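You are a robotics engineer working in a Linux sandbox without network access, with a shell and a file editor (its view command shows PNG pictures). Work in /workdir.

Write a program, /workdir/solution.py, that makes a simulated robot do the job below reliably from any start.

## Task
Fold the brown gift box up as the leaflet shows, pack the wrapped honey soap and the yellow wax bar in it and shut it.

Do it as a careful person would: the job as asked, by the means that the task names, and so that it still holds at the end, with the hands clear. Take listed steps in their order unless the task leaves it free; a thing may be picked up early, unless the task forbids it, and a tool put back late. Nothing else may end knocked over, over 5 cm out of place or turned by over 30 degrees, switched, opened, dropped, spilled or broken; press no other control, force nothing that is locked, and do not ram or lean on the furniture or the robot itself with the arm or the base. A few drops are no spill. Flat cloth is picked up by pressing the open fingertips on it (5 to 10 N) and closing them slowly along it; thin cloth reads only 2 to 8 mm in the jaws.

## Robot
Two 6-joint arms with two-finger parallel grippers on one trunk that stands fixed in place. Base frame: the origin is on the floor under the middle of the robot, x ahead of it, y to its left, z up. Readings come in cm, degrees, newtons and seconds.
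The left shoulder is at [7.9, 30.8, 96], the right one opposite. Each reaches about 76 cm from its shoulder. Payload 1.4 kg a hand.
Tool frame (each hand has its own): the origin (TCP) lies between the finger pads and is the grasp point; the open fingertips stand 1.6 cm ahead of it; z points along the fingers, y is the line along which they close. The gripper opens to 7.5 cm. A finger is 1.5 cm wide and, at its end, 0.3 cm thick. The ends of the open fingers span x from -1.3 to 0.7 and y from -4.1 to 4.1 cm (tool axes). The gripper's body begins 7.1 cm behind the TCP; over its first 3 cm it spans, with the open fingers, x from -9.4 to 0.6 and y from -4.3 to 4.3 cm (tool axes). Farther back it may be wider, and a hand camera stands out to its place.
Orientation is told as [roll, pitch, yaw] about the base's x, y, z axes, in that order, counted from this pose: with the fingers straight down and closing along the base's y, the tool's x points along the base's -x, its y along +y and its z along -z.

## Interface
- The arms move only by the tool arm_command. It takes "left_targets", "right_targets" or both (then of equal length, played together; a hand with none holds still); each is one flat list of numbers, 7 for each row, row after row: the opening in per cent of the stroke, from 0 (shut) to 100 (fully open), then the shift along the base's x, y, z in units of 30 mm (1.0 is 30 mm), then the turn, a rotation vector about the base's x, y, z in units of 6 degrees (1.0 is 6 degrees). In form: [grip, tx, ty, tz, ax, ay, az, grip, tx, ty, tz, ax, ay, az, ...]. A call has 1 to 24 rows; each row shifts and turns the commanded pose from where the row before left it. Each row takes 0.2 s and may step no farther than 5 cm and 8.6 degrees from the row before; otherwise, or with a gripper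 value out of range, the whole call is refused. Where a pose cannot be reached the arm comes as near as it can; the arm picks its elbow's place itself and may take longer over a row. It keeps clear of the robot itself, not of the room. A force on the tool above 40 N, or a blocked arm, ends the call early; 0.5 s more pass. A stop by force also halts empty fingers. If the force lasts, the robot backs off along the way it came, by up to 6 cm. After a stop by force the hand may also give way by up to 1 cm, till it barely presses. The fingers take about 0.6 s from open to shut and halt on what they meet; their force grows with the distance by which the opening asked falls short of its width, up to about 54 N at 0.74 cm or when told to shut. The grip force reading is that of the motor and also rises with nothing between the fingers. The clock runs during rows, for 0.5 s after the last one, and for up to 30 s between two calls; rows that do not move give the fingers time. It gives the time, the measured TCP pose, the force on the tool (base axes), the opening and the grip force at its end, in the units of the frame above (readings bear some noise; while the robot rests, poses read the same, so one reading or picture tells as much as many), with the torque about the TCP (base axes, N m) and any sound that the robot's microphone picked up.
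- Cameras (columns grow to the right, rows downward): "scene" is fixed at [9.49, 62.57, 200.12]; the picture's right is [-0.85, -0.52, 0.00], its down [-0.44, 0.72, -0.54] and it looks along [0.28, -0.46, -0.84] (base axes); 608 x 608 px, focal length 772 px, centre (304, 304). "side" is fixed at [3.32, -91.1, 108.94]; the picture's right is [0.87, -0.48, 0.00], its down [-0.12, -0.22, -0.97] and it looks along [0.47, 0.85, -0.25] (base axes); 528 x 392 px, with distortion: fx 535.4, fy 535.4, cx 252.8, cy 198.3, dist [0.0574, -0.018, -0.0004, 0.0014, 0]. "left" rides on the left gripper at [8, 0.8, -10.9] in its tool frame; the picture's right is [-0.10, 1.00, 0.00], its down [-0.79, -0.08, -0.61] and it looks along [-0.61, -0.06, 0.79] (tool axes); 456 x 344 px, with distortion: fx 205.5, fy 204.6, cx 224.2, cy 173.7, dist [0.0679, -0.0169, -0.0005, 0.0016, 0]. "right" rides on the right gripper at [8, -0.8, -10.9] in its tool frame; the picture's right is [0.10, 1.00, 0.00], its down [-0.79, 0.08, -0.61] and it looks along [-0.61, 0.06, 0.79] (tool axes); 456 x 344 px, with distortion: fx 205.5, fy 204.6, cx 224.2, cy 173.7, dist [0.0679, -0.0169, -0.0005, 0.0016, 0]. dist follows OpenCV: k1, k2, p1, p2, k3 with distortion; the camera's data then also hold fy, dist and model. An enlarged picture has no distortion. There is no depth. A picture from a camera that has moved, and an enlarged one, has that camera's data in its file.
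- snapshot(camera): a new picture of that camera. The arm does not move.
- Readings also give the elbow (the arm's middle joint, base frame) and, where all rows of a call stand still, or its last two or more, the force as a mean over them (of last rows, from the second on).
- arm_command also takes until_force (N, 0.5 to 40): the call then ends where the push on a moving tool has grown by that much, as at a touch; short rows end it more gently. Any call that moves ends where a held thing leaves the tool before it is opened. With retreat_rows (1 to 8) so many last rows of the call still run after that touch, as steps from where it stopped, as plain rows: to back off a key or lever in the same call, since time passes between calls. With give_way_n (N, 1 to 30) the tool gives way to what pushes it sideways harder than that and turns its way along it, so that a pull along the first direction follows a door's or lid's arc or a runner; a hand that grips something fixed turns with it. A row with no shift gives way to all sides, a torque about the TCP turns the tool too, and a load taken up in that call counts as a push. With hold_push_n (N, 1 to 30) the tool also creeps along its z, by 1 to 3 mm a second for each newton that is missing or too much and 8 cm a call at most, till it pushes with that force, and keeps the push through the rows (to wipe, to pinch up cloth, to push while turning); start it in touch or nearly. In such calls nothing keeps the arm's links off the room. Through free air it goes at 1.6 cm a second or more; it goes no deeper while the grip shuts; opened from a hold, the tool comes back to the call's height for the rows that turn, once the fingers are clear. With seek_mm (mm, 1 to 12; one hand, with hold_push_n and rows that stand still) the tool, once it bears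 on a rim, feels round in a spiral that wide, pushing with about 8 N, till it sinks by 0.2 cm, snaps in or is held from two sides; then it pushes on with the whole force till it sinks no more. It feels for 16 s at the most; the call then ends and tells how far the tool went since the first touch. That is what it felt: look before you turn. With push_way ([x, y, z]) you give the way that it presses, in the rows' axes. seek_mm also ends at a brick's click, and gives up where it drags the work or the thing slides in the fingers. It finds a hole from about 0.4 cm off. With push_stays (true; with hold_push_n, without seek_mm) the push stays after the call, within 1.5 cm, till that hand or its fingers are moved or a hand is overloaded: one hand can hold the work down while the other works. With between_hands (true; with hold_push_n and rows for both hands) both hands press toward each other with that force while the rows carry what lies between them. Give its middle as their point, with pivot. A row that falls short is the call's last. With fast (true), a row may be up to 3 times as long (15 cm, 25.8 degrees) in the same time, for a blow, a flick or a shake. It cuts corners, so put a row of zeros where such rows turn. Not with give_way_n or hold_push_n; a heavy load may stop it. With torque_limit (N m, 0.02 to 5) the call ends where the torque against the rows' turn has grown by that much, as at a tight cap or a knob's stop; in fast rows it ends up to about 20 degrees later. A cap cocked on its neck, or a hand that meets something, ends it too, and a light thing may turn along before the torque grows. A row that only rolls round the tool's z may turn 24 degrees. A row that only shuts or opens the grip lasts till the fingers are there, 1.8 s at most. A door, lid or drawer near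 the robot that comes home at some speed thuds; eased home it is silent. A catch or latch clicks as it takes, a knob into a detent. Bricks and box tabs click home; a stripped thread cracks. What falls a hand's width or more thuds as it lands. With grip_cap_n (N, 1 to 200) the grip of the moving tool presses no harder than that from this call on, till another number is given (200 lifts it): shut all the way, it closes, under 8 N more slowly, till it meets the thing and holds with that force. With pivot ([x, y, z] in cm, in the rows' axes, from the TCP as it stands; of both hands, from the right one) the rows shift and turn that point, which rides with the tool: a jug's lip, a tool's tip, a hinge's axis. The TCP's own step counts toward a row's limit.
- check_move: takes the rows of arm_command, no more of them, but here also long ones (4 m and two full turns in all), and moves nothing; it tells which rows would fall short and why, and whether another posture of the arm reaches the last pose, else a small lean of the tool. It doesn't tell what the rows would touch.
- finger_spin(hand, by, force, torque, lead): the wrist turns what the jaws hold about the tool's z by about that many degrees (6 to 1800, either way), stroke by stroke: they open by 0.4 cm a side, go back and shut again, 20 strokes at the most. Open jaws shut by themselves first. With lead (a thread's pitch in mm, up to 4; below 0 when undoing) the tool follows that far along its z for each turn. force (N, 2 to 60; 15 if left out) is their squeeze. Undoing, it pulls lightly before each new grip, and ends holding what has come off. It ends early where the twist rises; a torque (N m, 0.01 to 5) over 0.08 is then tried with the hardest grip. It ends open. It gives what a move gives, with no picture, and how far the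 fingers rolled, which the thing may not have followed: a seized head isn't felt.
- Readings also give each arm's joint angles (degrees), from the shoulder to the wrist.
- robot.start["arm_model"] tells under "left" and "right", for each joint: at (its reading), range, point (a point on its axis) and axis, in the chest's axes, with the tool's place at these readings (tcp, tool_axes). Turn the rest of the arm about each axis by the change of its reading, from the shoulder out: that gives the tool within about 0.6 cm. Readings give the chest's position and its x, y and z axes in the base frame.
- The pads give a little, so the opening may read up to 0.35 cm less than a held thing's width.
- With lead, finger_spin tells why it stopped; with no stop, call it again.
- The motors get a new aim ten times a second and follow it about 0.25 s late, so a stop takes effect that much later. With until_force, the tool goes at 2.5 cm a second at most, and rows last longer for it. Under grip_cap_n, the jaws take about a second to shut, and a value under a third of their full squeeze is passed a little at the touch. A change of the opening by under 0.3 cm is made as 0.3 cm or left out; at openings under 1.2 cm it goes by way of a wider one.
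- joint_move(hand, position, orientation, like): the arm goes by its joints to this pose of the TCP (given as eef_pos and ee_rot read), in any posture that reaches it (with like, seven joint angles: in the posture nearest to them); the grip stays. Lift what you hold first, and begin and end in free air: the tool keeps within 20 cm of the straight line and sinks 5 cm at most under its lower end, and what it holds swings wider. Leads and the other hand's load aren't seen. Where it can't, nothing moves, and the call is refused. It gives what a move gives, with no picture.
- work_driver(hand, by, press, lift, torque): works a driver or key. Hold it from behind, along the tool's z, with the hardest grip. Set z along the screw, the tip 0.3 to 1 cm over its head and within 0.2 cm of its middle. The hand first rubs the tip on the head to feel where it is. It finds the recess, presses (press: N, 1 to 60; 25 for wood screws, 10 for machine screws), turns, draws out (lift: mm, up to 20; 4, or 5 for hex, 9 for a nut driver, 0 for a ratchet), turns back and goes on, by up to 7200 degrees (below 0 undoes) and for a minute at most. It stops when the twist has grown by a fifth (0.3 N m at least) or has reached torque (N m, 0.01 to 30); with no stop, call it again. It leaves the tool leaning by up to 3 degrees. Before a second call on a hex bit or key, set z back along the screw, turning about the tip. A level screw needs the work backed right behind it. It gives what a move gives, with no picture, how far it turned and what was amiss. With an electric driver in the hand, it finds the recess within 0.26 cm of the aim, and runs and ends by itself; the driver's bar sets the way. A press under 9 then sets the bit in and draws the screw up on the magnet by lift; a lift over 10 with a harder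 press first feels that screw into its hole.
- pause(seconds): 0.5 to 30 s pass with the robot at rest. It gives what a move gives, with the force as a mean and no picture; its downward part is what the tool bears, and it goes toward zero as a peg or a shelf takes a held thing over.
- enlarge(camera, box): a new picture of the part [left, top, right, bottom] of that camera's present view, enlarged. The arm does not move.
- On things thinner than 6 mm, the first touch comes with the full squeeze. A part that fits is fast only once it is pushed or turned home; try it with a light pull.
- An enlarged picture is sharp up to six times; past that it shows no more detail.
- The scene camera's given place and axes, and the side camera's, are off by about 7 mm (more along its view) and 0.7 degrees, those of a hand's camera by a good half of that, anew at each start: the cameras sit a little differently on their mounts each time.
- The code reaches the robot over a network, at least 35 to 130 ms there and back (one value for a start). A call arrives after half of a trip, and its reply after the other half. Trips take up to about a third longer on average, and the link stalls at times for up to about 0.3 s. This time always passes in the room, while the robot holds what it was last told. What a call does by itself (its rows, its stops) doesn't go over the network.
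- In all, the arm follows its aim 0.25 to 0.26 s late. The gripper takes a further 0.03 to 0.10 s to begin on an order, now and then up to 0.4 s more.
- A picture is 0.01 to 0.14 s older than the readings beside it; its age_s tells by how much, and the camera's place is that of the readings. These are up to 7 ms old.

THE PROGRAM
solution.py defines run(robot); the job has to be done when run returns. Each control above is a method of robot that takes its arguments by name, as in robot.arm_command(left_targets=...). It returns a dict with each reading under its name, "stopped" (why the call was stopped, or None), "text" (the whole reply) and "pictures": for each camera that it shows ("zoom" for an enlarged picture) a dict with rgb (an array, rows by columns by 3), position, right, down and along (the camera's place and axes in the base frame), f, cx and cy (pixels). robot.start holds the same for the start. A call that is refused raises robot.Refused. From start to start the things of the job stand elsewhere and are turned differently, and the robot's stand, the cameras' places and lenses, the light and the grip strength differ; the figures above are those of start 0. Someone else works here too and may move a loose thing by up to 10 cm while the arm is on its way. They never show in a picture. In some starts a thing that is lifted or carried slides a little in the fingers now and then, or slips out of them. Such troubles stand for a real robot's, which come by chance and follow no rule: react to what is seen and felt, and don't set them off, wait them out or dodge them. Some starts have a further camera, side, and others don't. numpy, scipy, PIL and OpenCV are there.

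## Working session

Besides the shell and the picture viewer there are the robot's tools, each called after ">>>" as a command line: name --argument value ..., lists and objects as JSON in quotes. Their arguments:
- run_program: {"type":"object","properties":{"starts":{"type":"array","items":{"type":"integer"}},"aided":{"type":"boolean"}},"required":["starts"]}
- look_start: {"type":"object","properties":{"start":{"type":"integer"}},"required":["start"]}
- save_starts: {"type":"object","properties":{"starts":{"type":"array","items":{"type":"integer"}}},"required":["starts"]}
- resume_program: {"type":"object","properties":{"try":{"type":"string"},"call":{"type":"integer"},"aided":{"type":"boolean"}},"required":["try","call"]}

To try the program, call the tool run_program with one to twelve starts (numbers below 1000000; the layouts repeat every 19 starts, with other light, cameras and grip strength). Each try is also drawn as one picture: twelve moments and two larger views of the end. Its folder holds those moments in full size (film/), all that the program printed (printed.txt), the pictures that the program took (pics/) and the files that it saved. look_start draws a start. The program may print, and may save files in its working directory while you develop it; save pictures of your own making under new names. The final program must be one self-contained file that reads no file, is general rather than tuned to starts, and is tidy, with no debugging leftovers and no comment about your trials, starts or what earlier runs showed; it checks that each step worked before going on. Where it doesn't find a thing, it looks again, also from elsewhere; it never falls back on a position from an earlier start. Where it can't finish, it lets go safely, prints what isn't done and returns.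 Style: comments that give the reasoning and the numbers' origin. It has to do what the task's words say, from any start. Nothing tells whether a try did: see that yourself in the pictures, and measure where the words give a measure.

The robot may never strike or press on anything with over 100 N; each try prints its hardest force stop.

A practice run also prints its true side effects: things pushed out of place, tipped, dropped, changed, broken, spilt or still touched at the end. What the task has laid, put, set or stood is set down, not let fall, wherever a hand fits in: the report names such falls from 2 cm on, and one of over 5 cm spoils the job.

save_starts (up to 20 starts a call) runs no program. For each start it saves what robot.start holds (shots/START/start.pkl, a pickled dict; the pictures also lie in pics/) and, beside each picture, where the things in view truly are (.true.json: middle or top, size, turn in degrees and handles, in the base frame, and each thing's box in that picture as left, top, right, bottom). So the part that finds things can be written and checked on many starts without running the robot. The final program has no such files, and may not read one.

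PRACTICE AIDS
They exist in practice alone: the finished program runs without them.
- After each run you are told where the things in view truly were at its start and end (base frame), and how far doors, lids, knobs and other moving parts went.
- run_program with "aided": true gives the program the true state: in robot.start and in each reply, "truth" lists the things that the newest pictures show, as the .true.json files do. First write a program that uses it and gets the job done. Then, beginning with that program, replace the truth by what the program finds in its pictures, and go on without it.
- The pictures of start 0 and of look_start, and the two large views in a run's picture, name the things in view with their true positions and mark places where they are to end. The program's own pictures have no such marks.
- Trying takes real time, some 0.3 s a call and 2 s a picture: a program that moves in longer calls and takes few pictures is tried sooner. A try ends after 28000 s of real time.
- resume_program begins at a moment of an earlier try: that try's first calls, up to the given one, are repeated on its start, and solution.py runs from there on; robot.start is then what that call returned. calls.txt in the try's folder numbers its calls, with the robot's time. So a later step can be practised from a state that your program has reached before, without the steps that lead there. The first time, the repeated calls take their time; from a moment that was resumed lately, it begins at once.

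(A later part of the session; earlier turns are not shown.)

```bash
cd /workdir; cat fin/10_geom.py fin/20_card.py fin/30_arm.py
```

```text
import re
from collections import namedtuple
from copy import copy

import cv2
import numpy as np
from scipy.ndimage import distance_transform_edt, map_coordinates
from scipy.spatial.transform import Rotation

# ======================================================================================
# Geometry. Lengths are in cm, angles in degrees, forces in N; a pose is a 4x4 matrix.
# ======================================================================================

X, Y, Z = np.eye(3)
ZERO = np.zeros(3)
DOWN = np.diag([-1.0, 1.0, -1.0])   # the tool's axes at roll = pitch = yaw = 0
TABLE = 74.0                        # height of the table top


def sin(deg):
    return np.sin(np.radians(deg))


def cos(deg):
    return np.cos(np.radians(deg))


def norm(v):
    return np.linalg.norm(v, axis=-1)


def unit(v):
    return v / (norm(v)[..., None] + 1e-12)


def wrap(deg, period=360):
    return (deg + period / 2) % period - period / 2


def polar(centre, deg, radius):
    return centre[0] + radius * cos(deg), centre[1] + radius * sin(deg)


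def rot(axis, deg):
    """Rotation matrix about a unit axis."""
    x, y, z = axis
    skew = np.array([[0, -z, y], [z, 0, -x], [-y, x, 0]])
    return np.eye(3) + sin(deg) * skew + (1 - cos(deg)) * skew @ skew


def from_rotvec(v):
    return rot(unit(v), norm(v))


def axes(z, x):
    """Rotation matrix with the given z axis, and its x axis as near to x as can be."""
    z = unit(z)
    x = unit(x - z * (x @ z))
    return np.stack([x, np.cross(z, x), z], axis=1)


def pose(rotation=np.eye(3), position=ZERO):
    m = np.eye(4)
    m[:3, :3], m[:3, 3] = rotation, position
    return m


def on_table(x, y, yaw):
    return pose(rot(Z, yaw), (x, y, TABLE))


def yaw_of(m):
    return np.degrees(np.arctan2(m[1, 0], m[0, 0]))


def apply(m, points):
    return np.asarray(points, float) @ m[:3, :3].T + m[:3, 3]


def inverse(m):
    return pose(m[:3, :3].T, -m[:3, :3].T @ m[:3, 3])


def shifted(m, by):
    return pose(m[:3, :3], m[:3, 3] + by)


def about(point, axis, deg):
    """The motion that turns about a line."""
    r = rot(axis, deg)
    return pose(r, point - r @ point)


def difference(a, b):
    """Shift and rotation vector that take pose b to pose a."""
    turn = Rotation.from_matrix(a[:3, :3] @ b[:3, :3].T).as_rotvec(degrees=True)
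    return np.r_[a[:3, 3] - b[:3, 3], turn]


def nudged(m, by):
    """Pose m moved by such a shift and rotation vector."""
    return pose(from_rotvec(by[3:]) @ m[:3, :3], m[:3, 3] + by[:3])


def blend(a, b, share):
    return nudged(a, share * difference(b, a))


def squared_up(columns, position):
    """A pose from axes that were rounded for printing."""
    u, _, vt = np.linalg.svd(np.array(columns, float).T)
    return pose(u @ vt, position)


def camera_pose(data):
    return squared_up([data["right"], data["down"], data["along"]], data["position"])


# ======================================================================================
# The card: a mailer blank of 17 stiff panels. Its frame lies on the table under the
# middle of the floor panel: u to the right, v toward the lid, w up. The outline and the
# creases are those of the flat blank, measured in pictures from straight above.
# ======================================================================================

CARD = 0.28                                  # thickness
SIDE, WALL, HEIGHT = 9.33, 5.4, 6.3          # half length, half width, height of the box
LID, TUCK, TUCK_END = 11.69, 22.16, 27.94    # v of the lid's and tuck's creases, and its end
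WING = 8.17                                  # u of the wings' creases
CENTROID = np.array([0, 5.6, 0])             # of the flat blank

Panel = namedtuple("Panel", "parent point axis outline")


def blank_panels():
    """Each panel with its crease; a positive angle folds it toward the box's inside."""
    def panel(parent, point, axis, outline):
        return Panel(parent, np.array([*point, CARD / 2]), np.array([*axis, 0.0]),
                     np.array(outline, float))

    def both_sides(half):
        return half + [(-u, v) for u, v in half[::-1]]

    panels = {
        # The floor's own "crease" is its back edge, about which the whole box can tip.
        "floor": panel(None, (0, WALL), (-1, 0), both_sides([(SIDE, -WALL), (SIDE, WALL)])),
        "front": panel("floor", (0, -WALL), (-1, 0), both_sides(
            [(0.01, -10.63), (0.55, -10.78), (0.98, -11.2), (1.09, -11.71), (9.05, -11.71),
             (9.05, -WALL)])),
        "back": panel("floor", (0, WALL), (1, 0), both_sides([(9.05, WALL), (9.05, 11.75)])),
        "lid": panel("back", (0, LID), (1, 0), both_sides([(8.3, LID), (8.3, 22.25)])),
        "tuck": panel("lid", (0, TUCK), (1, 0), both_sides(
            [(7.77, TUCK), (7.77, 25.78), (7.62, 26.55), (7.05, 27.35), (6.42, 27.76),
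             (5.55, TUCK_END)])),
    }
    ear = [(9, 5.77), (13.65, 5.77), (14.02, 6.17), (14.02, 9.94), (11.48, 11.37), (9, 11.53)]
    right_hand_flaps = (
        ("front ear", "front", 9.0, [(u, -v) for u, v in ear]),
        ("back ear", "back", 9.0, ear),
        ("outer", "floor", SIDE, [(SIDE, -5.42), (9.95, -5.56), (15.72, -5.56), (15.72, 5.56),
                                  (9.95, 5.56), (SIDE, 5.42)]),
        ("top", "outer", 15.63, [(15.63, -5.12), (16.31, -5.1), (16.31, 5.1), (15.63, 5.12)]),
        ("inner", "top", 16.31, [(16.31, -5.1), (22.48, -4.82), (22.48, -3.93), (22.78, -3.68),
                                 (22.78, -2), (22.48, -1.78), (22.48, 1.78), (22.78, 2),
                                 (22.78, 3.68), (22.48, 3.93), (22.48, 4.82), (16.31, 5.1)]),
        ("wing", "lid", WING, [(WING, 12.05), (9.12, 12.16), (9.98, 12.5), (10.92, 13.12),
                               (11.85, 14), (12.82, 15.2), (13.63, 16.46), (13.63, 19.66),
                               (WING, 21.66)]),
    )
    for side, sign in (("right ", 1), ("left ", -1)):
        for name, parent, u, outline in right_hand_flaps:
            panels[side + name] = panel(parent if parent in panels else side + parent,
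                                        (sign * u, 0), (0, -sign), np.array(outline) * (sign, 1))
    return panels


PANELS = blank_panels()
INDEX = {name: i for i, name in enumerate(PANELS)}


def panel_frames(shape):
    """Where each panel is. A shape is x, y and yaw of the card, then each panel's angle."""
    frames = []
    for panel, angle in zip(PANELS.values(), shape[3:]):
        parent = frames[INDEX[panel.parent]] if panel.parent else on_table(*shape[:3])
        frames.append(parent @ about(panel.point, panel.axis, angle))
    return np.array(frames)


def carried_by():
    """[i, j]: does panel i move when crease j folds?"""
    table = np.eye(len(PANELS), dtype=bool)
    for i, panel in enumerate(PANELS.values()):
        if panel.parent:
            table[i] |= table[INDEX[panel.parent]]
    return table


def rim_points(outlines, step):
    """Points along outlines: the outline's number, the point, the outward direction."""
    rows = []
    for i, corners in enumerate(outlines):
        following = np.roll(corners, -1, axis=0)
        sense = np.sign(np.sum(corners[:, 0] * following[:, 1] - corners[:, 1] * following[:, 0]))
        for a, b in zip(corners, following):
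            du, dv = sense * unit(b - a)
            count = int(norm(b - a) / step + 0.2)
            rows += [(i, *(a + (b - a) * (k + 0.5) / count), CARD / 2, dv, -du, 0)
                     for k in range(count)]
    rows = np.array(rows)
    return rows[:, 0].astype(int), rows[:, 1:4], rows[:, 4:]


def panel_charts():
    """For each panel, which cells of 0.5 mm it covers; the flat blank fits in +-30 cm."""
    charts = np.zeros((len(PANELS), 1201, 1201), np.uint8)
    for chart, panel in zip(charts, PANELS.values()):
        cv2.fillPoly(chart, [np.round(panel.outline * 20 + 600).astype(np.int32)], 1)
    return charts > 0


CARRIED_BY = carried_by()
RIM_STEP = 0.6
RIM_PANEL, RIM_POINT, RIM_OUT = rim_points([p.outline for p in PANELS.values()], RIM_STEP)
CHARTS = panel_charts()


def first_hit(frames, eye, rays):
    """How many ray lengths from the eye each ray first meets the card (inf: never)."""
    rotations = frames[:, :3, :3]
    origin = np.einsum("pi,pij->pj", eye - frames[:, :3, 3], rotations)
    local = rays @ rotations
    far = (CARD / 2 - origin[:, 2:]) / (local[..., 2] + 1e-9)
    cell = np.clip((origin[:, None, :2] + far[..., None] * local[..., :2]) * 20 + 600.5, 0, 1200)
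    cell = cell.astype(int)
    inside = CHARTS[np.arange(len(frames))[:, None], cell[..., 1], cell[..., 0]]
    return np.where(inside & (far > 0), far, np.inf).min(axis=0)


# ======================================================================================
# The arms. Their readings are off by up to 1.5 cm and 6 degrees and their joints are soft,
# so every move is planned in true poses and turned into commands through a model.
# ======================================================================================

TIP = np.array([0.05, 0, 1.6])      # the shut fingers' end, in the tool frame
OPEN = 7.5                          # the jaws' widest gap

# Degrees per N m: the give of the motors' position loops (80 and 10 N m/rad), which the
# readings show, and that of the gears behind them, which they don't.
MOTOR_GIVE = np.degrees(1 / np.array([80, 80, 80, 10, 10, 10]))
GEAR_GIVE = np.array([0.095, 0.095, 0.095, 0.33, 0.33, 0.33])
FRICTION_LAG = np.array([0.06, 0.25, 0.12, 0.12, 0.2, 0.08])     # degrees that a joint trails

# An arm's 22 unknown errors and their spread: the joints' zeros, the mount of the arm and
# that of its camera (a shift and a turn each), and the sag of joints 2 to 5 per N m of
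# their load. PLAY is what is left over at each joint from one pose to the next.
ARM_ERRORS = np.r_[np.zeros(18), 0.03, 0.04, 0.3, 0.35]
ARM_SPREAD = np.r_[1.5, 1.5, 1.5, 2, 2.5, 2.5, 0.6, 0.6, 0.6, 1.2, 1.2, 0.5,
                   0.6, 0.4, 0.4, 0.6, 0.6, 0.6, 0.05, 0.05, 0.1, 0.15]
PLAY = np.array([0.15, 0.12, 0.15, 0.25, 0.25, 0.25])

# One waypoint: the tool's true pose, the jaws' gap, the force to push with and the point of
# the tool that pushes. What is left out stays as it was.
To = namedtuple("To", "pose gap force point", defaults=(None,) * 4)
# One row: the same, with the joints, the way each last moved, how far beyond them the motors
# are aimed, and the pose that is commanded for that.
Aim = namedtuple("Aim", "pose gap force point joints way lead command")


class Trouble(Exception):
    """A step did not go as planned."""


def tool_at(place, rotation, point=TIP):
    """The pose that puts a point of the tool at a place."""
    return pose(rotation, place - rotation @ point)


def block(xs, ys, zs):
    return np.array([(x, y, z) for x in xs for y in ys for z in zs], float)


def hand_parts(gap):
    """The hand as convex parts, with a margin: two fins, the body, the camera's stick."""
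    fins = [np.r_[block((-0.8, 1), (s * (gap / 2 - 0.25), s * (gap / 2 + 0.5)), (1.9,)),
                  block((-7.3, 1), (s * (gap / 2 - 0.25), s * (gap / 2 + 2.4)), (-5.4,))]
            for s in (-1, 1)]
    return fins + [block((-9.9, 1), (-4.8, 4.8), (-5.4, -11)),
                   block((0, 10.5), (-2.5, 2.5), (-9.5, -14))]


class Arm:
    def __init__(self, start, name):
        self.name, self.side = name, 1 if name == "left" else -1
        model, chest = start["arm_model"][name], np.array(start["chest position"])
        self.used = [0, 1, 3, 4, 5, 6]      # the third of the seven readings is no joint
        self.zero, self.limits, points, directions = (
            np.array(model[key], float)[self.used] for key in ("at", "range", "point", "axis"))
        self.points, self.directions = points + chest, unit(directions)
        self.tool = squared_up(model["tool_axes"], np.array(model["tcp"]) + chest)
        self.camera = inverse(self.read_pose(start)) @ camera_pose(start["pictures"][name])
        self.errors = ARM_ERRORS.copy()
        self.aim = Aim(None, OPEN, ZERO, TIP, None, None, None, None)
        self.halt(start)

    def read_pose(self, reading):
        turn = Rotation.from_euler("xyz", reading[self.name + "_ee_rot"], degrees=True)
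        return pose(turn.as_matrix() @ DOWN, reading[self.name + "_eef_pos"])

    def read_joints(self, reading):
        return np.array(reading[self.name + "_joint angles"])[self.used]

    def halt(self, reading):
        """After a stop the robot counts on from where it stands."""
        self.aim = self.aim._replace(force=ZERO, point=TIP)
        self.aim = self.aim._replace(pose=self.true_pose(reading), joints=self.read_joints(reading),
                                     way=np.zeros(6), lead=np.zeros(6), command=self.read_pose(reading))
        self.bias = np.zeros(6)

    def chain(self, joints):
        """The tool's pose as the robot reckons it, and each joint's place and axis."""
        m, points, directions = np.eye(4), [], []
        for point, direction, turn in zip(self.points, self.directions, joints - self.zero):
            points.append(apply(m, point))
            directions.append(m[:3, :3] @ direction)
            m = m @ about(point, direction, turn)
        return m @ self.tool, np.array(points), np.array(directions)

    def jacobian(self, joints, point=ZERO):
        tool, points, directions = self.chain(joints)
        return np.r_[np.radians(np.cross(directions, apply(tool, point) - points)).T, directions.T]

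    def torques(self, joints, force, point):
        return np.degrees(force @ self.jacobian(joints, point)[:3]) / 100

    def model(self, joints, errors):
        """The tool's true pose at these joint readings, with nothing pushing on it."""
        tool, points, directions = self.chain(joints)
        # Rough masses (kg) of the links; the fitted sag takes up their error.
        centres = np.r_[(points[1:3] + points[2:4]) / 2, points[4:], [apply(tool, (-4.4, 0, -9))]]
        masses = np.triu(np.ones((4, 5))) * (1.4, 1, 0.45, 0.4, 0.7)
        levers = masses @ centres - masses.sum(axis=1)[:, None] * points[1:5]
        load = 0.098 * (levers[:, 0] * directions[1:5, 1] - levers[:, 1] * directions[1:5, 0])
        tool = self.chain(joints + errors[:6] + np.r_[0, errors[18:] * load, 0])[0]
        middle = pose(position=(35, 0, 80))
        return nudged(middle, errors[6:12]) @ inverse(middle) @ tool

    def locator(self, reading):
        """The tool's true pose at this reading, as a function of the arm's errors."""
        joints = self.read_joints(reading)
        rounding = inverse(self.chain(joints)[0]) @ self.read_pose(reading)
        joints = joints - GEAR_GIVE * self.torques(joints, self.aim.force, self.aim.point)
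        return lambda errors: self.model(joints, errors) @ rounding

    def true_pose(self, reading):
        return self.locator(reading)(self.errors)

    def solve(self, goal, joints, point=TIP):
        """Joints that bring the tool to a true pose, and by how much they miss (cm, degrees).
        At a joint's limit the turn gives way, not the point."""
        low, high = self.limits[:, 0] + 2, self.limits[:, 1] - 2
        weight = np.array([1, 1, 1, 0.02, 0.02, 0.02])
        for _ in range(25):
            now = self.model(joints, self.errors)
            miss = np.r_[apply(goal, point) - apply(now, point), difference(goal, now)[3:]]
            if np.abs(miss).max() < 0.03:
                break
            slope = self.jacobian(joints, point) * weight[:, None]
            for _ in range(3):
                step = np.linalg.solve(slope.T @ slope + 1e-6 * np.eye(6), slope.T @ (miss * weight))
                blocked = ((joints <= low) & (step < 0)) | ((joints >= high) & (step > 0))
                if not blocked.any():
                    break
                slope[:, blocked] = 0
            if np.abs(step).max() < 0.01:
                break
            joints = np.clip(joints + step * min(1, 15 / np.abs(step).max()), low, high)
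        return joints, norm(miss[:3]), norm(miss[3:])

    def reaches(self, poses, lean=1):
        """The joints at each pose of a path, or None if one of them is out of reach."""
        joints, path = np.array([-20 * self.side, 30, 80, 40, 80, -20 * self.side]), []
        for goal in poses:
            joints, miss, turn = self.solve(goal, joints)
            if miss > 0.1 or turn > lean:
                return None
            path.append(joints)
        return path

    def plan(self, waypoints, step, turn, slack):
        """Rows through the waypoints, which may be missed by slack cm. A force is made by
        aiming as far beyond the pose as the joints give under it."""
        rows, last = [], self.aim
        for to in waypoints:
            to = to if isinstance(to, To) else To(to)
            goal, gap, force, point = (old if new is None else new for new, old in zip(to, last))
            span = difference(goal, last.pose)
            count = int(max(norm(span[:3]) / step, norm(span[3:]) / turn,
                            norm(force - last.force) / 3) + 0.999) or 1
            first = last
            for share in np.arange(1, count + 1) / count:
                now, push = nudged(first.pose, share * span), first.force + share * (force - first.force)
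                joints, miss, lean = self.solve(now, last.joints, point)
                if miss > slack or lean > 40:
                    raise Trouble(f"the {self.name} hand cannot reach {np.round(now[:3, 3])}")
                way = np.clip(last.way + (joints - last.joints) / 0.3, -1, 1)
                lead = (self.bias + way * FRICTION_LAG
                        + (MOTOR_GIVE + GEAR_GIVE) * self.torques(joints, push, point))
                last = Aim(self.model(joints, self.errors) if max(miss, lean) > 0.1 else now,
                           first.gap + share * (gap - first.gap), push, point, joints, way, lead,
                           self.chain(np.clip(joints + lead, *self.limits.T))[0])
                rows.append(last)
        return rows


class Hands:
    """Moves both arms and keeps the newest readings."""

    def __init__(self, robot):
        self.robot, self.reading, self.clicks = robot, robot.start, 0
        self.left, self.right = self.arms = Arm(robot.start, "left"), Arm(robot.start, "right")

    def other(self, arm):
        return self.right if arm is self.left else self.left

    def call(self, control, **arguments):
        reply = getattr(self.robot, control)(**arguments)
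        dev_call(self, control, reply)  #DEV
        if "left_eef_pos" in reply:
            self.reading = reply
        self.clicks += sum(line.count("click") for line in re.findall(r"heard:.*", reply["text"]))
        return reply

    def where(self, arm):
        return arm.true_pose(self.reading)

    def gap(self, arm):
        return self.reading[arm.name + "_gripper_width"]

    def wait(self, seconds):
        self.call("pause", seconds=seconds)

    @staticmethod
    def row(gap, change):
        return [float(np.clip(100 * gap / OPEN, 0, 100)), *map(float, change / (3, 3, 3, 6, 6, 6))]

    def move(self, arm, *waypoints, beside=(), step=3.0, turn=7.5, slack=0.5, **options):
        """Move an arm through waypoints, at most step cm and turn degrees a row; the other
        arm goes through the waypoints beside at the same time."""
        plans = {arm: arm.plan(waypoints, step, turn, slack)}
        if beside:
            plans[self.other(arm)] = self.other(arm).plan(beside, step, turn, slack)
        count = max(map(len, plans.values()))
        plans = {a: rows + rows[-1:] * (count - len(rows)) for a, rows in plans.items()}
        at, hitches = 0, 0
        while at < count:
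            targets, sent = {a.name + "_targets": [] for a in plans}, []
            while at < count and len(sent) < 24:
                changes = {a: difference(rows[at].command, a.aim.command) for a, rows in plans.items()}
                parts = 1 + int(max(max(norm(c[:3]) / 4.8, norm(c[3:]) / 8.4) for c in changes.values()))
                for a, change in changes.items():
                    a.aim = plans[a][at]._replace(command=nudged(a.aim.command, change / parts))
                    targets[a.name + "_targets"] += self.row(a.aim.gap, change / parts)
                sent.append((at, {a: a.aim for a in plans}))
                at += parts == 1
            reply = self.call("arm_command", **targets, **options)
            short = re.search(r"out of reach.*?row (\d+).*short by ([\d.]+) cm", reply["text"])
            # Card that touches both fingers counts as held, and ends the call when it slides
            # off them. That is no trouble here.
            slid = "left the tool" in reply["text"] and re.search(r"in row (\d+)", reply["text"])
            if not (reply["stopped"] or short):
                continue
            hitches += 1
            if hitches > 8 or (reply["stopped"] and not slid):
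                for a in self.arms:
                    a.halt(reply)
                raise Trouble(f"the move was stopped: {reply['stopped'] or 'out of reach'}")
            # The call ended in that row, and the robot counts on from where it has got to.
            at, aims = sent[min(int((slid or short).group(1)), len(sent)) - 1]
            at += not slid
            for a in self.arms:
                a.aim = aims.get(a, a.aim)
                if slid:
                    plans.setdefault(a, [a.aim] * count)
                    a.aim = a.aim._replace(command=a.read_pose(reply))
                elif f"{a.name} hand out of reach" in reply["text"]:
                    a.aim = a.aim._replace(command=a.chain(a.read_joints(reply) + a.aim.lead)[0])
            if not slid and float(short.group(2)) > slack + 1:
                raise Trouble("the hands are in each other's way or too near the robot")

    def grip(self, arm, gap, force=200):
        """Open or shut the jaws, wait till they rest, and tell their gap."""
        for _ in range(3):
            before = self.gap(arm)
            self.move(arm, To(gap=gap), grip_cap_n=force)
            if abs(self.gap(arm) - before) < 0.1 or abs(self.gap(arm) - gap) < 0.15:
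                break
        return self.gap(arm)

    def lag(self, arm):
        """From where the pushing point is to where it should be."""
        return apply(arm.aim.pose, arm.aim.point) - apply(self.where(arm), arm.aim.point)

    def steer(self, arm, gain):
        """Make the next rows allow for a share of what the arm now lags behind."""
        miss = difference(arm.aim.pose, self.where(arm))
        arm.bias = arm.bias + gain * np.linalg.solve(arm.jacobian(arm.aim.joints), miss)

    def settle(self, arm, rounds=1):
        """In free air, take out the few millimetres by which friction stops the arm short."""
        for _ in range(rounds):
            if norm(self.lag(arm)) > 0.08:
                self.steer(arm, 1)
                self.move(arm, To())

    def push_along(self, arm, waypoints, each=2, step=0.6, gain=0.7):
        """Move against the card's resistance, correcting the lag on the way."""
        for i in range(0, len(waypoints), each):
            self.move(arm, *waypoints[i:i + each], step=step)
            dev_lag(self, arm)  #DEV
            self.steer(arm, gain)

    def travel(self, arm, *waypoints, step=3.0):
        """Move through free air: corrections that were made elsewhere no longer hold."""
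        arm.bias = np.zeros(6)
        self.move(arm, *waypoints, step=step, slack=6)

    def can_follow(self, arm, poses, lean=1):
        """Are these poses in reach one after the other, and clear of the robot itself?"""
        path = arm.reaches(poses, lean)
        if path is None:
            return False
        rows, last = [], arm.aim.command
        for joints in path:
            command = arm.chain(joints)[0]
            rows += self.row(arm.aim.gap, difference(command, last))
            last = command
        return "short" not in self.call("check_move", **{arm.name + "_targets": rows})["text"]
```

```bash
cd /workdir; cat fin/40_vision.py fin/45_table.py
```

```text
# ======================================================================================
# Seeing. The card is found by laying its model's outline onto the edges in pictures.
# ======================================================================================

# Colour is taken as (log R/G, log R/B), which hardly changes with the light's strength.
# Against the green cloth the card reads (0.34, 0.44), the pale wall and the leaflet about
# (0.2, 0.2), the soap's wrapper (0.3, 0.6) and the wax (0.5, 1.3).
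CARD_TINT = np.array([0.34, 0.44])

Outline = namedtuple("Outline", "panel point out free")


class Picture:
    """An undistorted picture, where it was taken from, and what its pixels look like."""

    def __init__(self, camera, data, locate, errors):
        self.camera, self.f, self.centre = camera, data["f"], np.array([data["cx"], data["cy"]])
        self.locate, self.eye, self.slope = locate, locate(errors), None
        self.rgb, self.truth = data["rgb"], data.get("truth")  #DEV
        # A little blur and a floor of 6 grey levels keep the grain out of dark parts.
        logs = np.log(cv2.GaussianBlur(data["rgb"].astype(np.float32), (0, 0), 0.7) + 6)
        self.tint = logs[..., :1] - logs[..., 1:]
        self.light = logs[..., 1]
        self.clear = np.ones(self.light.shape, np.uint8)    # 0 where the robot is in the way

    def cloth_tint(self):
        """The cloth's colour. Cloth and card fill most of the table before the robot, so look
        for two common colours that differ as these two do."""
        spots = block(np.arange(24, 60), np.arange(-40, 40), (TABLE,))
        spots = spots[(self.sample(self.clear, spots) > 0.99) & (self.sample(self.light, spots) > 4)]
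        tints = np.stack([self.sample(self.tint[..., i], spots) for i in (0, 1)], axis=1)

        def near(red):
            return tints[np.abs(tints[:, 0] - red) < 0.06]

        red = max(np.arange(-0.6, 0.2, 0.02),
                  key=lambda r: len(near(r)) ** 0.5 + 0.8 * len(near(r + CARD_TINT[0])) ** 0.5)
        return np.median(np.r_[near(red), near(red + CARD_TINT[0]) - CARD_TINT], axis=0)

    def balance(self, cloth):
        """Take out the camera's colour cast; card is then > 0, anything else < 0."""
        self.tint = self.tint - cloth.astype(np.float32)
        self.card = np.clip(((self.tint - (0.17, 0.3)) / 0.1).min(axis=2), -1, 1)

    def pixels(self, points):
        local = (points - self.eye[:3, 3]) @ self.eye[:3, :3]
        return self.centre - 0.5 + self.f * local[..., :2] / np.maximum(local[..., 2:], 0.01)

    def sample(self, image, points):
        """The image's values where it shows these points; 0 outside the picture."""
        pixels = self.pixels(points)
        return map_coordinates(image, [pixels[..., 1], pixels[..., 0]], order=1, output=float)

    def hide(self, points):
        """Mark a convex part of the robot as in the way."""
        points = points[(points - self.eye[:3, 3]) @ self.eye[:3, 2] > 1]
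        if len(points) > 2:
            cv2.fillConvexPoly(self.clear, cv2.convexHull(self.pixels(points).astype(np.int32)), 0)

    def outline(self, frames, whole=False):
        """The card's visible contour: free (nothing of it behind) or in front of itself."""
        eye, rotations = self.eye[:3, 3], frames[RIM_PANEL, :3, :3]
        point = np.einsum("nij,nj->ni", rotations, RIM_POINT) + frames[RIM_PANEL, :3, 3]
        outward, face = np.einsum("nij,nj->ni", rotations, RIM_OUT), rotations[:, :, 2]
        along, ray = np.cross(face, outward), point - eye
        out = unit(np.cross(ray, along))
        out *= np.sign((out * outward).sum(axis=1))[:, None]
        # Of the cut edge's two sides, the one that lies farther out makes the contour.
        point = point + face * CARD / 2 * np.sign((out * face).sum(axis=1))[:, None]
        keep = (whole | (self.sample(self.clear, point) > 0.99)) & (norm(np.cross(unit(ray), along)) > 0.3)
        ray, past = ray[keep], (point + 0.25 * out)[keep] - eye
        hidden_by = (1 - first_hit(frames, eye, ray)) * norm(ray)
        behind = first_hit(frames, eye, past)
        # Card beyond a crease lies in much the same plane; that makes no contour.
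        drop = ((np.minimum(behind, 9)[:, None] * past - ray) * face[keep]).sum(axis=1)
        free = np.isinf(behind)
        seen = (hidden_by < 0.4) & (free | (((behind - 1) * norm(ray) > 1.2) & (np.abs(drop) > 0.5)))
        keep[keep] = seen
        return Outline(RIM_PANEL[keep], point[keep], out[keep], free[seen])

    def crossings(self, outline, reach):
        """How far out of each contour point the nearest fitting edge lies (inf: none)."""
        step = max(0.05, reach / 25)
        wide = max(1, round(0.2 / step))
        count = int(reach / step) + wide + 1
        offsets = np.arange(-count, count + 1) * step
        points = outline.point[:, None] + offsets[:, None] * outline.out[:, None]
        card, light, clear = (self.sample(image, points)
                              for image in (self.card, self.light, self.clear))

        def beside(values, by):
            return values[:, wide + by:values.shape[1] - wide - 1 + by]

        # A free edge is where card colour ends.
        inner, outer = beside(card, 0), beside(card, 1)
        ends = ((inner > 0) & (outer <= 0) & (beside(card, -wide) > 0)
                & (beside(card, wide + 1) < -0.3))
        # Card before card shows only as a step in brightness, of 15 % at least.
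        jump = np.abs(beside(light, wide) - beside(light, 1 - wide))
        steps = ((jump > 0.15) & (jump >= np.roll(jump, 1, axis=1))
                 & (jump > np.roll(jump, -1, axis=1)) & (beside(card, wide + 1) > 0))
        free = outline.free[:, None]
        where = offsets[wide:-wide - 1] + step * np.where(
            free, inner / np.maximum(inner - outer, 1e-6), 0.5)
        found = np.where(free, ends, steps) & (beside(clear, -wide) * beside(clear, wide + 1) > 0.99)
        where = np.where(found, where, np.inf)
        return where[np.arange(len(where)), np.abs(where).argmin(axis=1)]

    def agreement(self, shape):
        """For each contour point: its panel, whether it is free, whether an edge is there."""
        outline = self.outline(panel_frames(shape))
        return outline.panel, outline.free, np.abs(self.crossings(outline, 0.35)) < 0.35

    def equations(self, shape, reach, ignored):
        """Misses between model and picture (cm), their weights, and how they change with the
        shape and with a nudge of the camera."""
        frames = panel_frames(shape)
        outline = self.outline(frames)
        miss = self.crossings(outline, reach)
        found = np.isfinite(miss) & ~ignored[outline.panel]
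        point, out = outline.point[found], outline.out[found]

        def turning(centre):
            return np.radians(np.cross(point - centre, out))

        by_fold = np.stack([turning(apply(frame, panel.point)) @ (frame[:3, :3] @ panel.axis)
                            for frame, panel in zip(frames, PANELS.values())], axis=1)
        by_shape = np.c_[out[:, :2], turning(np.r_[shape[:2], 0])[:, 2],
                         by_fold * CARRIED_BY[outline.panel[found]]]
        by_camera = -np.c_[out, turning(self.eye[:3, 3])]
        return miss[found], np.where(outline.free[found], 1, 0.3), by_shape, by_camera


def slopes(function, at):
    """How a vector changes with each of its function's arguments."""
    return np.stack([(function(at + step) - function(at)) / 0.01 for step in 0.01 * np.eye(len(at))],
                    axis=1)


def slide_outline(pictures, shape, reach, turn, step):
    """The shape, shifted and turned on a grid to where its outline best parts card from cloth."""
    shifts = block(*[np.arange(-reach, reach + 0.1, step)] * 2, (0,))
    turns = np.arange(-turn, turn + 0.1, 3 * step)
    scores, middle = np.zeros((len(turns), len(shifts))), np.r_[shape[:2], 0]
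    for picture in pictures:
        outline = picture.outline(panel_frames(shape), whole=True)
        point, out = (a[outline.free][::3] for a in (outline.point, outline.out))
        for score, deg in zip(scores, turns):
            inner, outer = (picture.sample(picture.card * picture.clear, shifts[:, None]
                                           + apply(about(middle, Z, deg), point + by * out))
                            for by in (-0.7 * step, 0.7 * step))
            score += (inner - outer).sum(axis=1)
    i, j = np.unravel_index(scores.argmax(), scores.shape)
    return np.r_[shape[:2] + shifts[j, :2], shape[2] + turns[i], shape[3:]]


class Eyes:
    """A Kalman filter over the card's shape and the errors of both arms and the scene camera.
    While the card lies flat it is the target on which all of these are measured."""

    SHAPE = slice(0, 20)
    ERRORS = {"scene": slice(20, 26), "left": slice(26, 48), "right": slice(48, 70)}
    NO_PANEL = np.zeros(len(PANELS), bool)

    def __init__(self, hands):
        self.hands, self.cloth, self.sway = hands, {}, 0
        self.calibrating, self.floor, self.pictures = True, [], []
        self.cameras = hands.robot.start["pictures"]
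        # The blank lies flat somewhere within the arms' reach.
        self.mean = np.r_[42, np.zeros(25), ARM_ERRORS, ARM_ERRORS]
        self.covariance = np.diag(np.r_[30, 30, 180, [0.05] * 17, [0.8] * 6, ARM_SPREAD, ARM_SPREAD] ** 2)

    @property
    def shape(self):
        return self.mean[self.SHAPE]

    @property
    def box(self):
        return on_table(*self.mean[:3])

    def angle(self, name):
        return self.mean[3 + INDEX[name]]

    def expect(self, box):
        self.mean[:3] = box[0, 3], box[1, 3], yaw_of(box)

    def expect_angles(self, angles):
        for name, angle in angles.items():
            self.mean[3 + INDEX[name]] = angle

    def lock(self, angles):
        """These creases can move no more."""
        self.expect_angles(angles)
        for name in angles:
            i = 3 + INDEX[name]
            self.covariance[i] = self.covariance[:, i] = self.sway[i - 3] = 0
            self.covariance[i, i] = 0.01

    def ignore_floor(self, edge):
        """The wooden floor before the table's near edge has the card's colour."""
        self.floor = [block(edge - np.arange(0, 60, 3), np.arange(-90, 91, 3), (TABLE,))]

    def robot_parts(self, camera):
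        """Convex parts that cover the robot as far as it can stand in this camera's view."""
        cube = block(*[(-4, 4)] * 3)
        parts = [block((-15, 14), (-50, 50), (84, 91))] if camera == "scene" else []
        for arm in self.hands.arms:
            tool, hand = self.hands.where(arm), hand_parts(self.hands.gap(arm))
            if arm.name == camera:
                parts += [apply(tool, part) for part in hand[:3]]
                continue
            bones = np.r_[arm.chain(arm.read_joints(self.hands.reading))[1][1:5], [apply(tool, (-4.4, 0, -11))]]
            parts += [apply(tool, part) for part in hand]
            parts += [np.r_[a + cube, b + cube] for a, b in zip(bones, bones[1:])]
        return parts

    def shoot(self, camera, middle=None, half=30):
        """Take a picture; the scene camera is zoomed to half cm around a middle. Enlarged
        pictures come without distortion, so the hands' cameras are 'enlarged' in full."""
        known = self.cameras[camera]
        size = np.array(known["rgb"].shape[1::-1])
        if camera == "scene":
            middle = apply(self.box, (0, 4, 4)) if middle is None else middle
            local = apply(inverse(camera_pose(known)), middle)
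            centre = np.array([known["cx"], known["cy"]]) + known["f"] * local[:2] / local[2]
            radius = min(half * known["f"] / local[2], size.min() / 2)
            corner = np.clip(centre - radius, 0, size - 2 * radius)
            frame = np.r_[corner, corner + 2 * radius]

            def locate(errors):
                return nudged(camera_pose(known), errors)
        else:
            arm, frame = getattr(self.hands, camera), np.r_[0, 0, size]
            tool = arm.locator(self.hands.reading)

            def locate(errors):
                return tool(errors) @ nudged(arm.camera, errors[12:18])

        reply = self.hands.call("enlarge", camera=camera, box=[int(n) for n in frame])
        reply["pictures"]["zoom"]["truth"] = reply.get("truth")  #DEV
        picture = Picture(camera, reply["pictures"]["zoom"], locate, self.mean[self.ERRORS[camera]])
        for part in self.robot_parts(camera) + self.floor:
            picture.hide(part)
        if camera not in self.cloth:
            self.cloth[camera] = picture.cloth_tint()
        picture.balance(self.cloth[camera])
        return picture

    def accept(self, mean, covariance):
        self.mean, self.covariance = mean, covariance
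        for arm in self.hands.arms:
            arm.errors = mean[self.ERRORS[arm.name]]
            arm.aim = arm.aim._replace(pose=arm.model(arm.aim.joints, arm.errors))

    def fit(self, pictures, shape, reaches, covariance, ignored=NO_PANEL):
        """The filter's update, begun from a shape; each round looks for edges less far (cm).
        Each picture also gets six unknowns of its own for the joints' play."""
        count = len(self.mean)
        prior = np.r_[self.mean, np.zeros(6 * len(pictures))]
        play = np.concatenate([PLAY / (20 if p.camera == "scene" else 1) for p in pictures])
        known = np.diag(np.r_[np.zeros(count), play ** -2])
        known[:count, :count] = np.linalg.inv(covariance)
        state = np.r_[shape, prior[len(shape):]]
        links = []
        for i, picture in enumerate(pictures):
            columns = self.ERRORS[picture.camera]
            link = np.zeros((columns.stop - columns.start, len(state)))
            link[:, columns], link[:6, count + 6 * i:count + 6 * i + 6] = np.eye(len(link)), np.eye(6)
            links.append(link)
            if picture.slope is None:
                picture.slope = slopes(lambda e: difference(picture.locate(e), picture.eye), link @ state)
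        for reach in reaches:
            rows = []
            for picture, link in zip(pictures, links):
                picture.eye = picture.locate(link @ state)
                miss, weight, by_shape, by_camera = picture.equations(state[self.SHAPE], reach, ignored)
                slope = by_camera @ picture.slope @ link
                slope[:, self.SHAPE] = by_shape
                rows.append((miss, weight, slope))
            miss, weight, slope = map(np.concatenate, zip(*rows))
            step = np.zeros(len(state))
            for _ in range(4):      # weigh down the edges that belong to something else
                trust = weight / (1 + ((slope @ step - miss) / (0.35 * reach)) ** 2) ** 2
                trust /= (0.1 + 0.3 * reach) ** 2
                information = known + slope.T @ (slope * trust[:, None])
                step = np.linalg.solve(information, slope.T @ (trust * miss) + known @ (prior - state))
            state = state + step
        for picture, link in zip(pictures, links):
< truncated lines 289-290 >
...urn state[:count], np.linalg.inv(information)[:count, :count]

    @staticmethod
    def merit(pictures, shape, ignored=NO_PANEL):
        """Contour points that lie on edges count for a shape, the others against it."""
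        panel, free, found = map(np.concatenate, zip(*(p.agreement(shape) for p in pictures)))
        return np.sum(np.where(free, 1, 0.5) * (found - 0.45) * ~ignored[panel])

    def scan(self, pictures, shape, folds):
        """Try each crease through its range, leaving out the panels that hang on later ones."""
        loose = [INDEX[name] for name in folds]
        for name, (low, high) in folds.items():
            index = loose.pop(0)
            later = CARRIED_BY[:, loose].any(axis=1)
            # Steps that move the farthest edge by about half a centimetre.
            angles = np.arange(low, high + 1, {"back": 1.5, "floor": 1.5, "lid": 2}.get(name, 4))
            trials = np.tile(shape, (len(angles), 1))
            trials[:, 3 + index] = angles
            shape = max(trials, key=lambda trial: self.merit(pictures, trial, later))
        return shape

    def absorb(self, pictures, moved=0.5, folds=None):
        """Update the card's shape from pictures, after it may have moved by about so many cm
        and the creases in folds may have gone to any angle within their (low, high).
        Tells whether the model fits them; if not, nothing is changed."""
        folds = folds or {}
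        loose = [INDEX[name] for name in folds]
        ignored = CARRIED_BY[:, loose].any(axis=1)
        for search in (None, (12, 36, 1.5), (27, 180, 3))[2 * (moved > 20):]:
            shape, slack = self.shape.copy(), np.zeros(len(self.mean))
            slack[:3] = np.array([1, 1, 3]) * (search[0] if search else moved)
            slack[self.SHAPE][3:] = self.sway
            slack[self.SHAPE][3:][loose] = 40
            covariance = self.covariance + np.diag(slack ** 2)
            for name, (low, high) in folds.items():
                shape[3 + INDEX[name]] = np.clip(self.angle(name), low, high)
            if search:
                shape = slide_outline(pictures, shape, *search)
            reaches = (3.5, 3, 2.5, 2, 1.5, 1, 0.7)[0 if search or self.calibrating or moved > 1 else 3:]
            placed = self.fit(pictures, shape, reaches, covariance, ignored)[0][self.SHAPE]
            # Two guesses at the creases: as the scan has them, and as they were expected.
            guesses = [(self.scan(pictures, placed, folds), ())] + [(shape, reaches)] * bool(folds)
            fits = []
            for guess, first in guesses:
                mean, spread = self.fit(pictures, guess, first + (1, 0.7, 0.5, 0.35, 0.3), covariance)
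                fits.append((self.merit(pictures, mean[self.SHAPE]), mean, spread, [p.eye for p in pictures]))
            _, mean, covariance, eyes = max(fits, key=lambda fit: fit[0])
            for picture, eye in zip(pictures, eyes):
                picture.eye = eye
            _, free, found = map(np.concatenate, zip(*(p.agreement(mean[self.SHAPE]) for p in pictures)))
            dev_fit(self, pictures, mean, covariance, found[free], folds)  #DEV
            if free.sum() < 50:     # too little of the card is in view to tell
                break
            if found[free].mean() > 0.6:
                self.accept(mean, covariance)
                return True
        return False

    def glance(self, moved=0.5, folds=None):
        """Measure the card anew from where the hands are, if enough of it is to be seen."""
        self.pictures = [self.shoot(camera) for camera in ("left", "right", "scene")]
        return self.absorb(self.pictures, moved, folds)

    def look(self, moved=0.5, folds=None):
        if not self.glance(moved, folds):
            raise Trouble("the box is not to be seen as expected")

    def measure_fingertips(self, arm, pictures):
        """Tie a hand's camera to its open fingertips. They are what stays dark in all of its
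        pictures; their ends lie at x = 0.6, y = +-3.9, z = 1.55 in the tool frame."""
        view = pictures[0]
        light = np.percentile([p.light for p in pictures], 70, axis=0)
        columns = self.ERRORS[arm.name]

        def expected(errors):
            local = apply(inverse(nudged(arm.camera, errors[12:18])), block((0.6,), (-3.9, 3.9), (1.55,)))
            return (view.centre - 0.5 + view.f * local[:, :2] / local[:, 2:]).ravel()

        seen = []
        for x, y in expected(self.mean[columns]).reshape(2, 2).astype(int):
            window = light[y - 14:y + 22, x - 14:x + 15]
            dark = window < np.log(np.exp([np.percentile(window, 5), np.median(window[:5])]).mean())
            top = np.argmax(dark.sum(axis=1) >= 2)
            seen += [x - 14 + np.nonzero(dark[top:top + 4])[1].mean(), y - 14 + top - 0.5]
        slope = np.zeros((4, len(self.mean)))
        slope[:, columns] = slopes(expected, self.mean[columns])
        miss = seen - expected(self.mean[columns])
        spread = np.linalg.inv(slope @ self.covariance @ slope.T + 0.7 ** 2 * np.eye(4))   # 0.7 px of error
        log("tips", arm.name, miss, miss @ spread @ miss)  #DEV
        if miss @ spread @ miss < 25:
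            gain = self.covariance @ slope.T @ spread
            self.accept(self.mean + gain @ miss, self.covariance - gain @ slope @ self.covariance)

    def begin_folding(self):
        """A folded box is a worse target than the flat blank: keep the errors as they are now,
        and let creases sway by a few degrees from one look to the next."""
        self.covariance = np.diag(np.r_[np.ones(20), np.full(50, 1e-6)])
        self.calibrating, self.sway = False, np.r_[0.3, np.full(len(PANELS) - 1, 4.0)]


# ======================================================================================
# The table and the two bars.
# ======================================================================================

GRID_X, GRID_Y = np.arange(6, 90), np.arange(-66, 67)
GRID = block(GRID_X, GRID_Y, (TABLE,)).reshape(len(GRID_X), len(GRID_Y), 3)


def ramp(values, at, width):
    return np.clip((values - at) / width, -1, 1)


def disc(radius):
    span = np.arange(-8, 9)
    return (np.hypot(span[:, None], span) <= radius).astype(np.float32)


def cloth_like(picture):
    """Sunlight makes the cloth a little warmer; the lawn beside the table is greener."""
    return ramp((0.11, 0.2), np.abs(picture.tint - (0.03, 0.04)), 0.02).min(axis=2)


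def wax_like(picture):
    """Against the cloth, log G/B is 0.1 for card, 0.2 for the soap, 0.5 to 1 for the wax."""
    return ramp(picture.tint[..., 1] - picture.tint[..., 0], 0.33, 0.08)


def soap_like(picture):
    """Anything redder than sunlit cloth, but for the wax; the card looks like this too."""
    return np.minimum(ramp(picture.tint[..., 0], 0.135, 0.05), -wax_like(picture))


def band_like(picture):
    """The soap's white paper band: redder than cloth, less yellow than card, not dark."""
    return np.minimum.reduce([soap_like(picture), ramp(picture.light, 4.3, 0.2),
                              ramp(picture.tint[..., 0] - picture.tint[..., 1], -0.05, 0.04)])


def from_above(pictures, colour, height=0, frames=None):
    """What the pictures show at each cell of the grid, steep views counting most. Left out is
    what the robot hides and, if its frames are given, what lies in line with the card."""
    points, total, weights = (GRID + height * Z).reshape(-1, 3), 0, 1e-4
    for picture in pictures:
        eye = picture.eye[:3, 3]
        seen = picture.sample(picture.clear, points) > 0.99
        if frames is not None:
            seen[seen] = np.isinf(first_hit(frames, eye, points[seen] - eye))
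        weight = seen * unit(points - eye)[:, 2] ** 4
        total, weights = total + weight * picture.sample(colour(picture), points), weights + weight
    return (total / weights).reshape(GRID.shape[:2]).astype(np.float32)


def large_patches(cells):
    """The connected parts of a map that are wider and larger than a bar and its shadow."""
    solid = cv2.morphologyEx(cells.astype(np.uint8), cv2.MORPH_OPEN, np.ones((7, 7)))
    count, labels = cv2.connectedComponents(solid)
    return np.isin(labels, [i for i in range(1, count) if np.sum(labels == i) > 200])


def grown(cells, radius):
    return cv2.dilate(cells.astype(np.uint8), disc(radius).astype(np.uint8)) > 0


class Table:
    """How far each spot lies inside the table's edge, and how far from the leaflet."""

    def __init__(self, pictures, shape):
        cloth = from_above(pictures, cloth_like)
        green = large_patches(cloth > 0.5)
        # The table stands square to the robot; each edge is where most rows of cloth end.
        near, right, left = (int(np.median(rows[rows.any(axis=1)].argmax(axis=1)))
                             for rows in (green.T, green, green[:, ::-1]))
        self.near_edge, top = GRID_X[near], np.zeros_like(green)
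        top[near:, right:len(GRID_Y) - left] = True
        above = np.r_[shape[:2], 1000]
        card = np.isfinite(first_hit(panel_frames(shape), above, GRID.reshape(-1, 3) - above))
        # What stands on the table hides the cloth under it from all sides. It must stay as it
        # is, and the robot's own stand is in the way as well.
        covered = top & (cloth < -0.6) & ~grown(card.reshape(top.shape), 1)
        fixed = (grown(large_patches(covered), 2) & covered) | (norm(GRID[..., :2]) < 9)
        self.edge, self.free = (distance_transform_edt(cells) - distance_transform_edt(~cells)
                                for cells in (top, ~fixed))

    @staticmethod
    def read(chart, points):
        cells = (points - GRID[0, 0]).reshape(-1, 3).T[:2]
        return map_coordinates(chart, cells, order=1, mode="nearest").reshape(points.shape[:-1])

    def inside(self, points):
        return self.read(self.edge, points)

    def room(self, points):
        return self.read(self.free, points)


class Bar:
    """A cuboid with its length along the x of its pose. Its looks are parts of it: a length
    and that part's colour."""

    ALONG = np.linspace(-1, 1, 9)
    EDGES = np.r_[block(ALONG, (-1, 1), (-1, 1)), block((-1, 1), ALONG[1:-1], (-1, 1)),
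                  block((-1, 1), (-1, 1), (0,))]

    def __init__(self, name, size, looks, table):
        self.name, self.size, self.looks, self.table = name, np.array(size), looks, table
        self.pose = None

    def lying(self, x, y, yaw, on=0):
        return shifted(on_table(x, y, yaw), (on + self.size[2] / 2) * Z)

    def distance(self, points):
        """Of points from the bar's footprint."""
        return norm(np.maximum(np.abs(apply(inverse(self.pose), points)) - self.size / 2, 0)[..., :2])

    def probes(self, views, frames, guess, grow):
        """For each picture and look: points just inside and outside of the edges that it shows."""
        for picture, length, colour, image in views:
            half, eye = np.r_[length, self.size[1:]] / 2, picture.eye[:3, 3]
            inner, outer = (self.EDGES * (half + by) for by in (-grow, grow))
            rays = apply(guess, outer) - eye
            card = first_hit(frames, eye, rays)
            keep = (card > 0.98) & (picture.sample(picture.clear, eye + rays) > 0.99)
            # The soap doesn't stand out from the leaflet, and only its band does from the card.
            if colour is not wax_like:
                keep &= self.table.room(eye + rays * (TABLE - eye[2]) / rays[:, 2:]) > 0
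            if colour is soap_like:
                keep &= np.isinf(card)
            yield picture, image, inner[keep], outer[keep]

    def fit(self, pictures, frames, guess, ways=(0, 1, 5), turns=(0,)):
        """The pose near a guess at which the edges part the bar's colours from the rest, and
        how well (0 to 1). It moves in three of the six ways, in its own frame."""
        views = [(picture, length, colour, colour(picture) * picture.clear)
                 for picture in pictures for length, colour in self.looks]
        grid = np.zeros((125, 6))
        grid[:, ways] = block(*[np.arange(-2, 3)] * 3)
        grid[:, 3:] *= 12       # degrees that move the bar's end by about 1 cm
        for step, grow in ((0.8, 0.6), (0.5, 0.5), (0.25, 0.3), (0.1, 0.2)):
            trials = np.array([guess @ nudged(pose(rot(Z, deg)), step * by) for deg in turns for by in grid])
            scores, hits, turns = 0, [], (0,)
            for picture, image, *points in self.probes(views, frames, guess, grow):
                inner, outer = (picture.sample(image, np.einsum("tij,nj->tni", trials[:, :3, :3], p)
                                               + trials[:, None, :3, 3]) for p in points)
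                scores = scores + (inner - outer / 2).sum(axis=1)
                hits.append(np.stack([inner > 0, outer < 0], axis=2))
            best = np.argmax(scores)
            guess = trials[best]
        hits = np.concatenate(hits, axis=1)[best]
        # Two of three edges make the contour in a typical view; only those have the rest outside.
        return guess, min(hits[:, 0].mean(), 2 * hits[:, 1].mean()) if len(hits) > 25 else 0

    def find(self, pictures, shape, within=200):
        """Look for the bar lying within so many cm of where it was; tell whether it is there."""
        frames, mark = panel_frames(shape), 0
        ring = disc(7.5) - disc(6)
        for _, colour in self.looks:
            chart = from_above(pictures, colour, self.size[2] / 2, frames if colour is soap_like else None)
            mark = (mark + cv2.filter2D(chart, -1, disc(1.5) / disc(1.5).sum())
                    - 2 * cv2.filter2D(np.maximum(chart, 0), -1, ring / ring.sum()))
        mark[(self.table.edge < 4) | (self.table.free < 2) | (GRID[..., 0] > 80)] = -9
        if self.pose is not None:
            mark[norm(GRID - self.pose[:3, 3]) > within] = -9
        needed, found = 0.65, False
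        for _ in range(3):
            spot = GRID[np.unravel_index(mark.argmax(), mark.shape)]
            mark[norm(GRID - spot) < 5] = -9
            # The three pictures that show the spot largest.
            corners = spot + block((-3, 3), (-3, 3), (1,))
            near = sorted((p for p in pictures if p.sample(p.clear, corners).sum() > 2),
                          key=lambda p: norm(p.eye[:3, 3] - spot) / p.f)[:3]
            if near and needed < 0.8:
                in_box = np.isfinite(first_hit(frames[:1], spot + Z, -Z[None]))[0]
                fitted, quality = self.fit(near, frames, self.lying(*spot[:2], 0, in_box * CARD),
                                           turns=(0, 45, 90, 135))
                dev_bar(self, near, fitted, quality)  #DEV
                if quality > needed:
                    self.pose, needed, found = fitted, quality, True
        return found


def both_bars(table):
    return [Bar("soap", (7.8, 5.1, 2.1), ((7.8, soap_like), (3.7, band_like)), table),
            Bar("wax bar", (8.6, 3.6, 1.7), ((8.6, wax_like),), table)]
```

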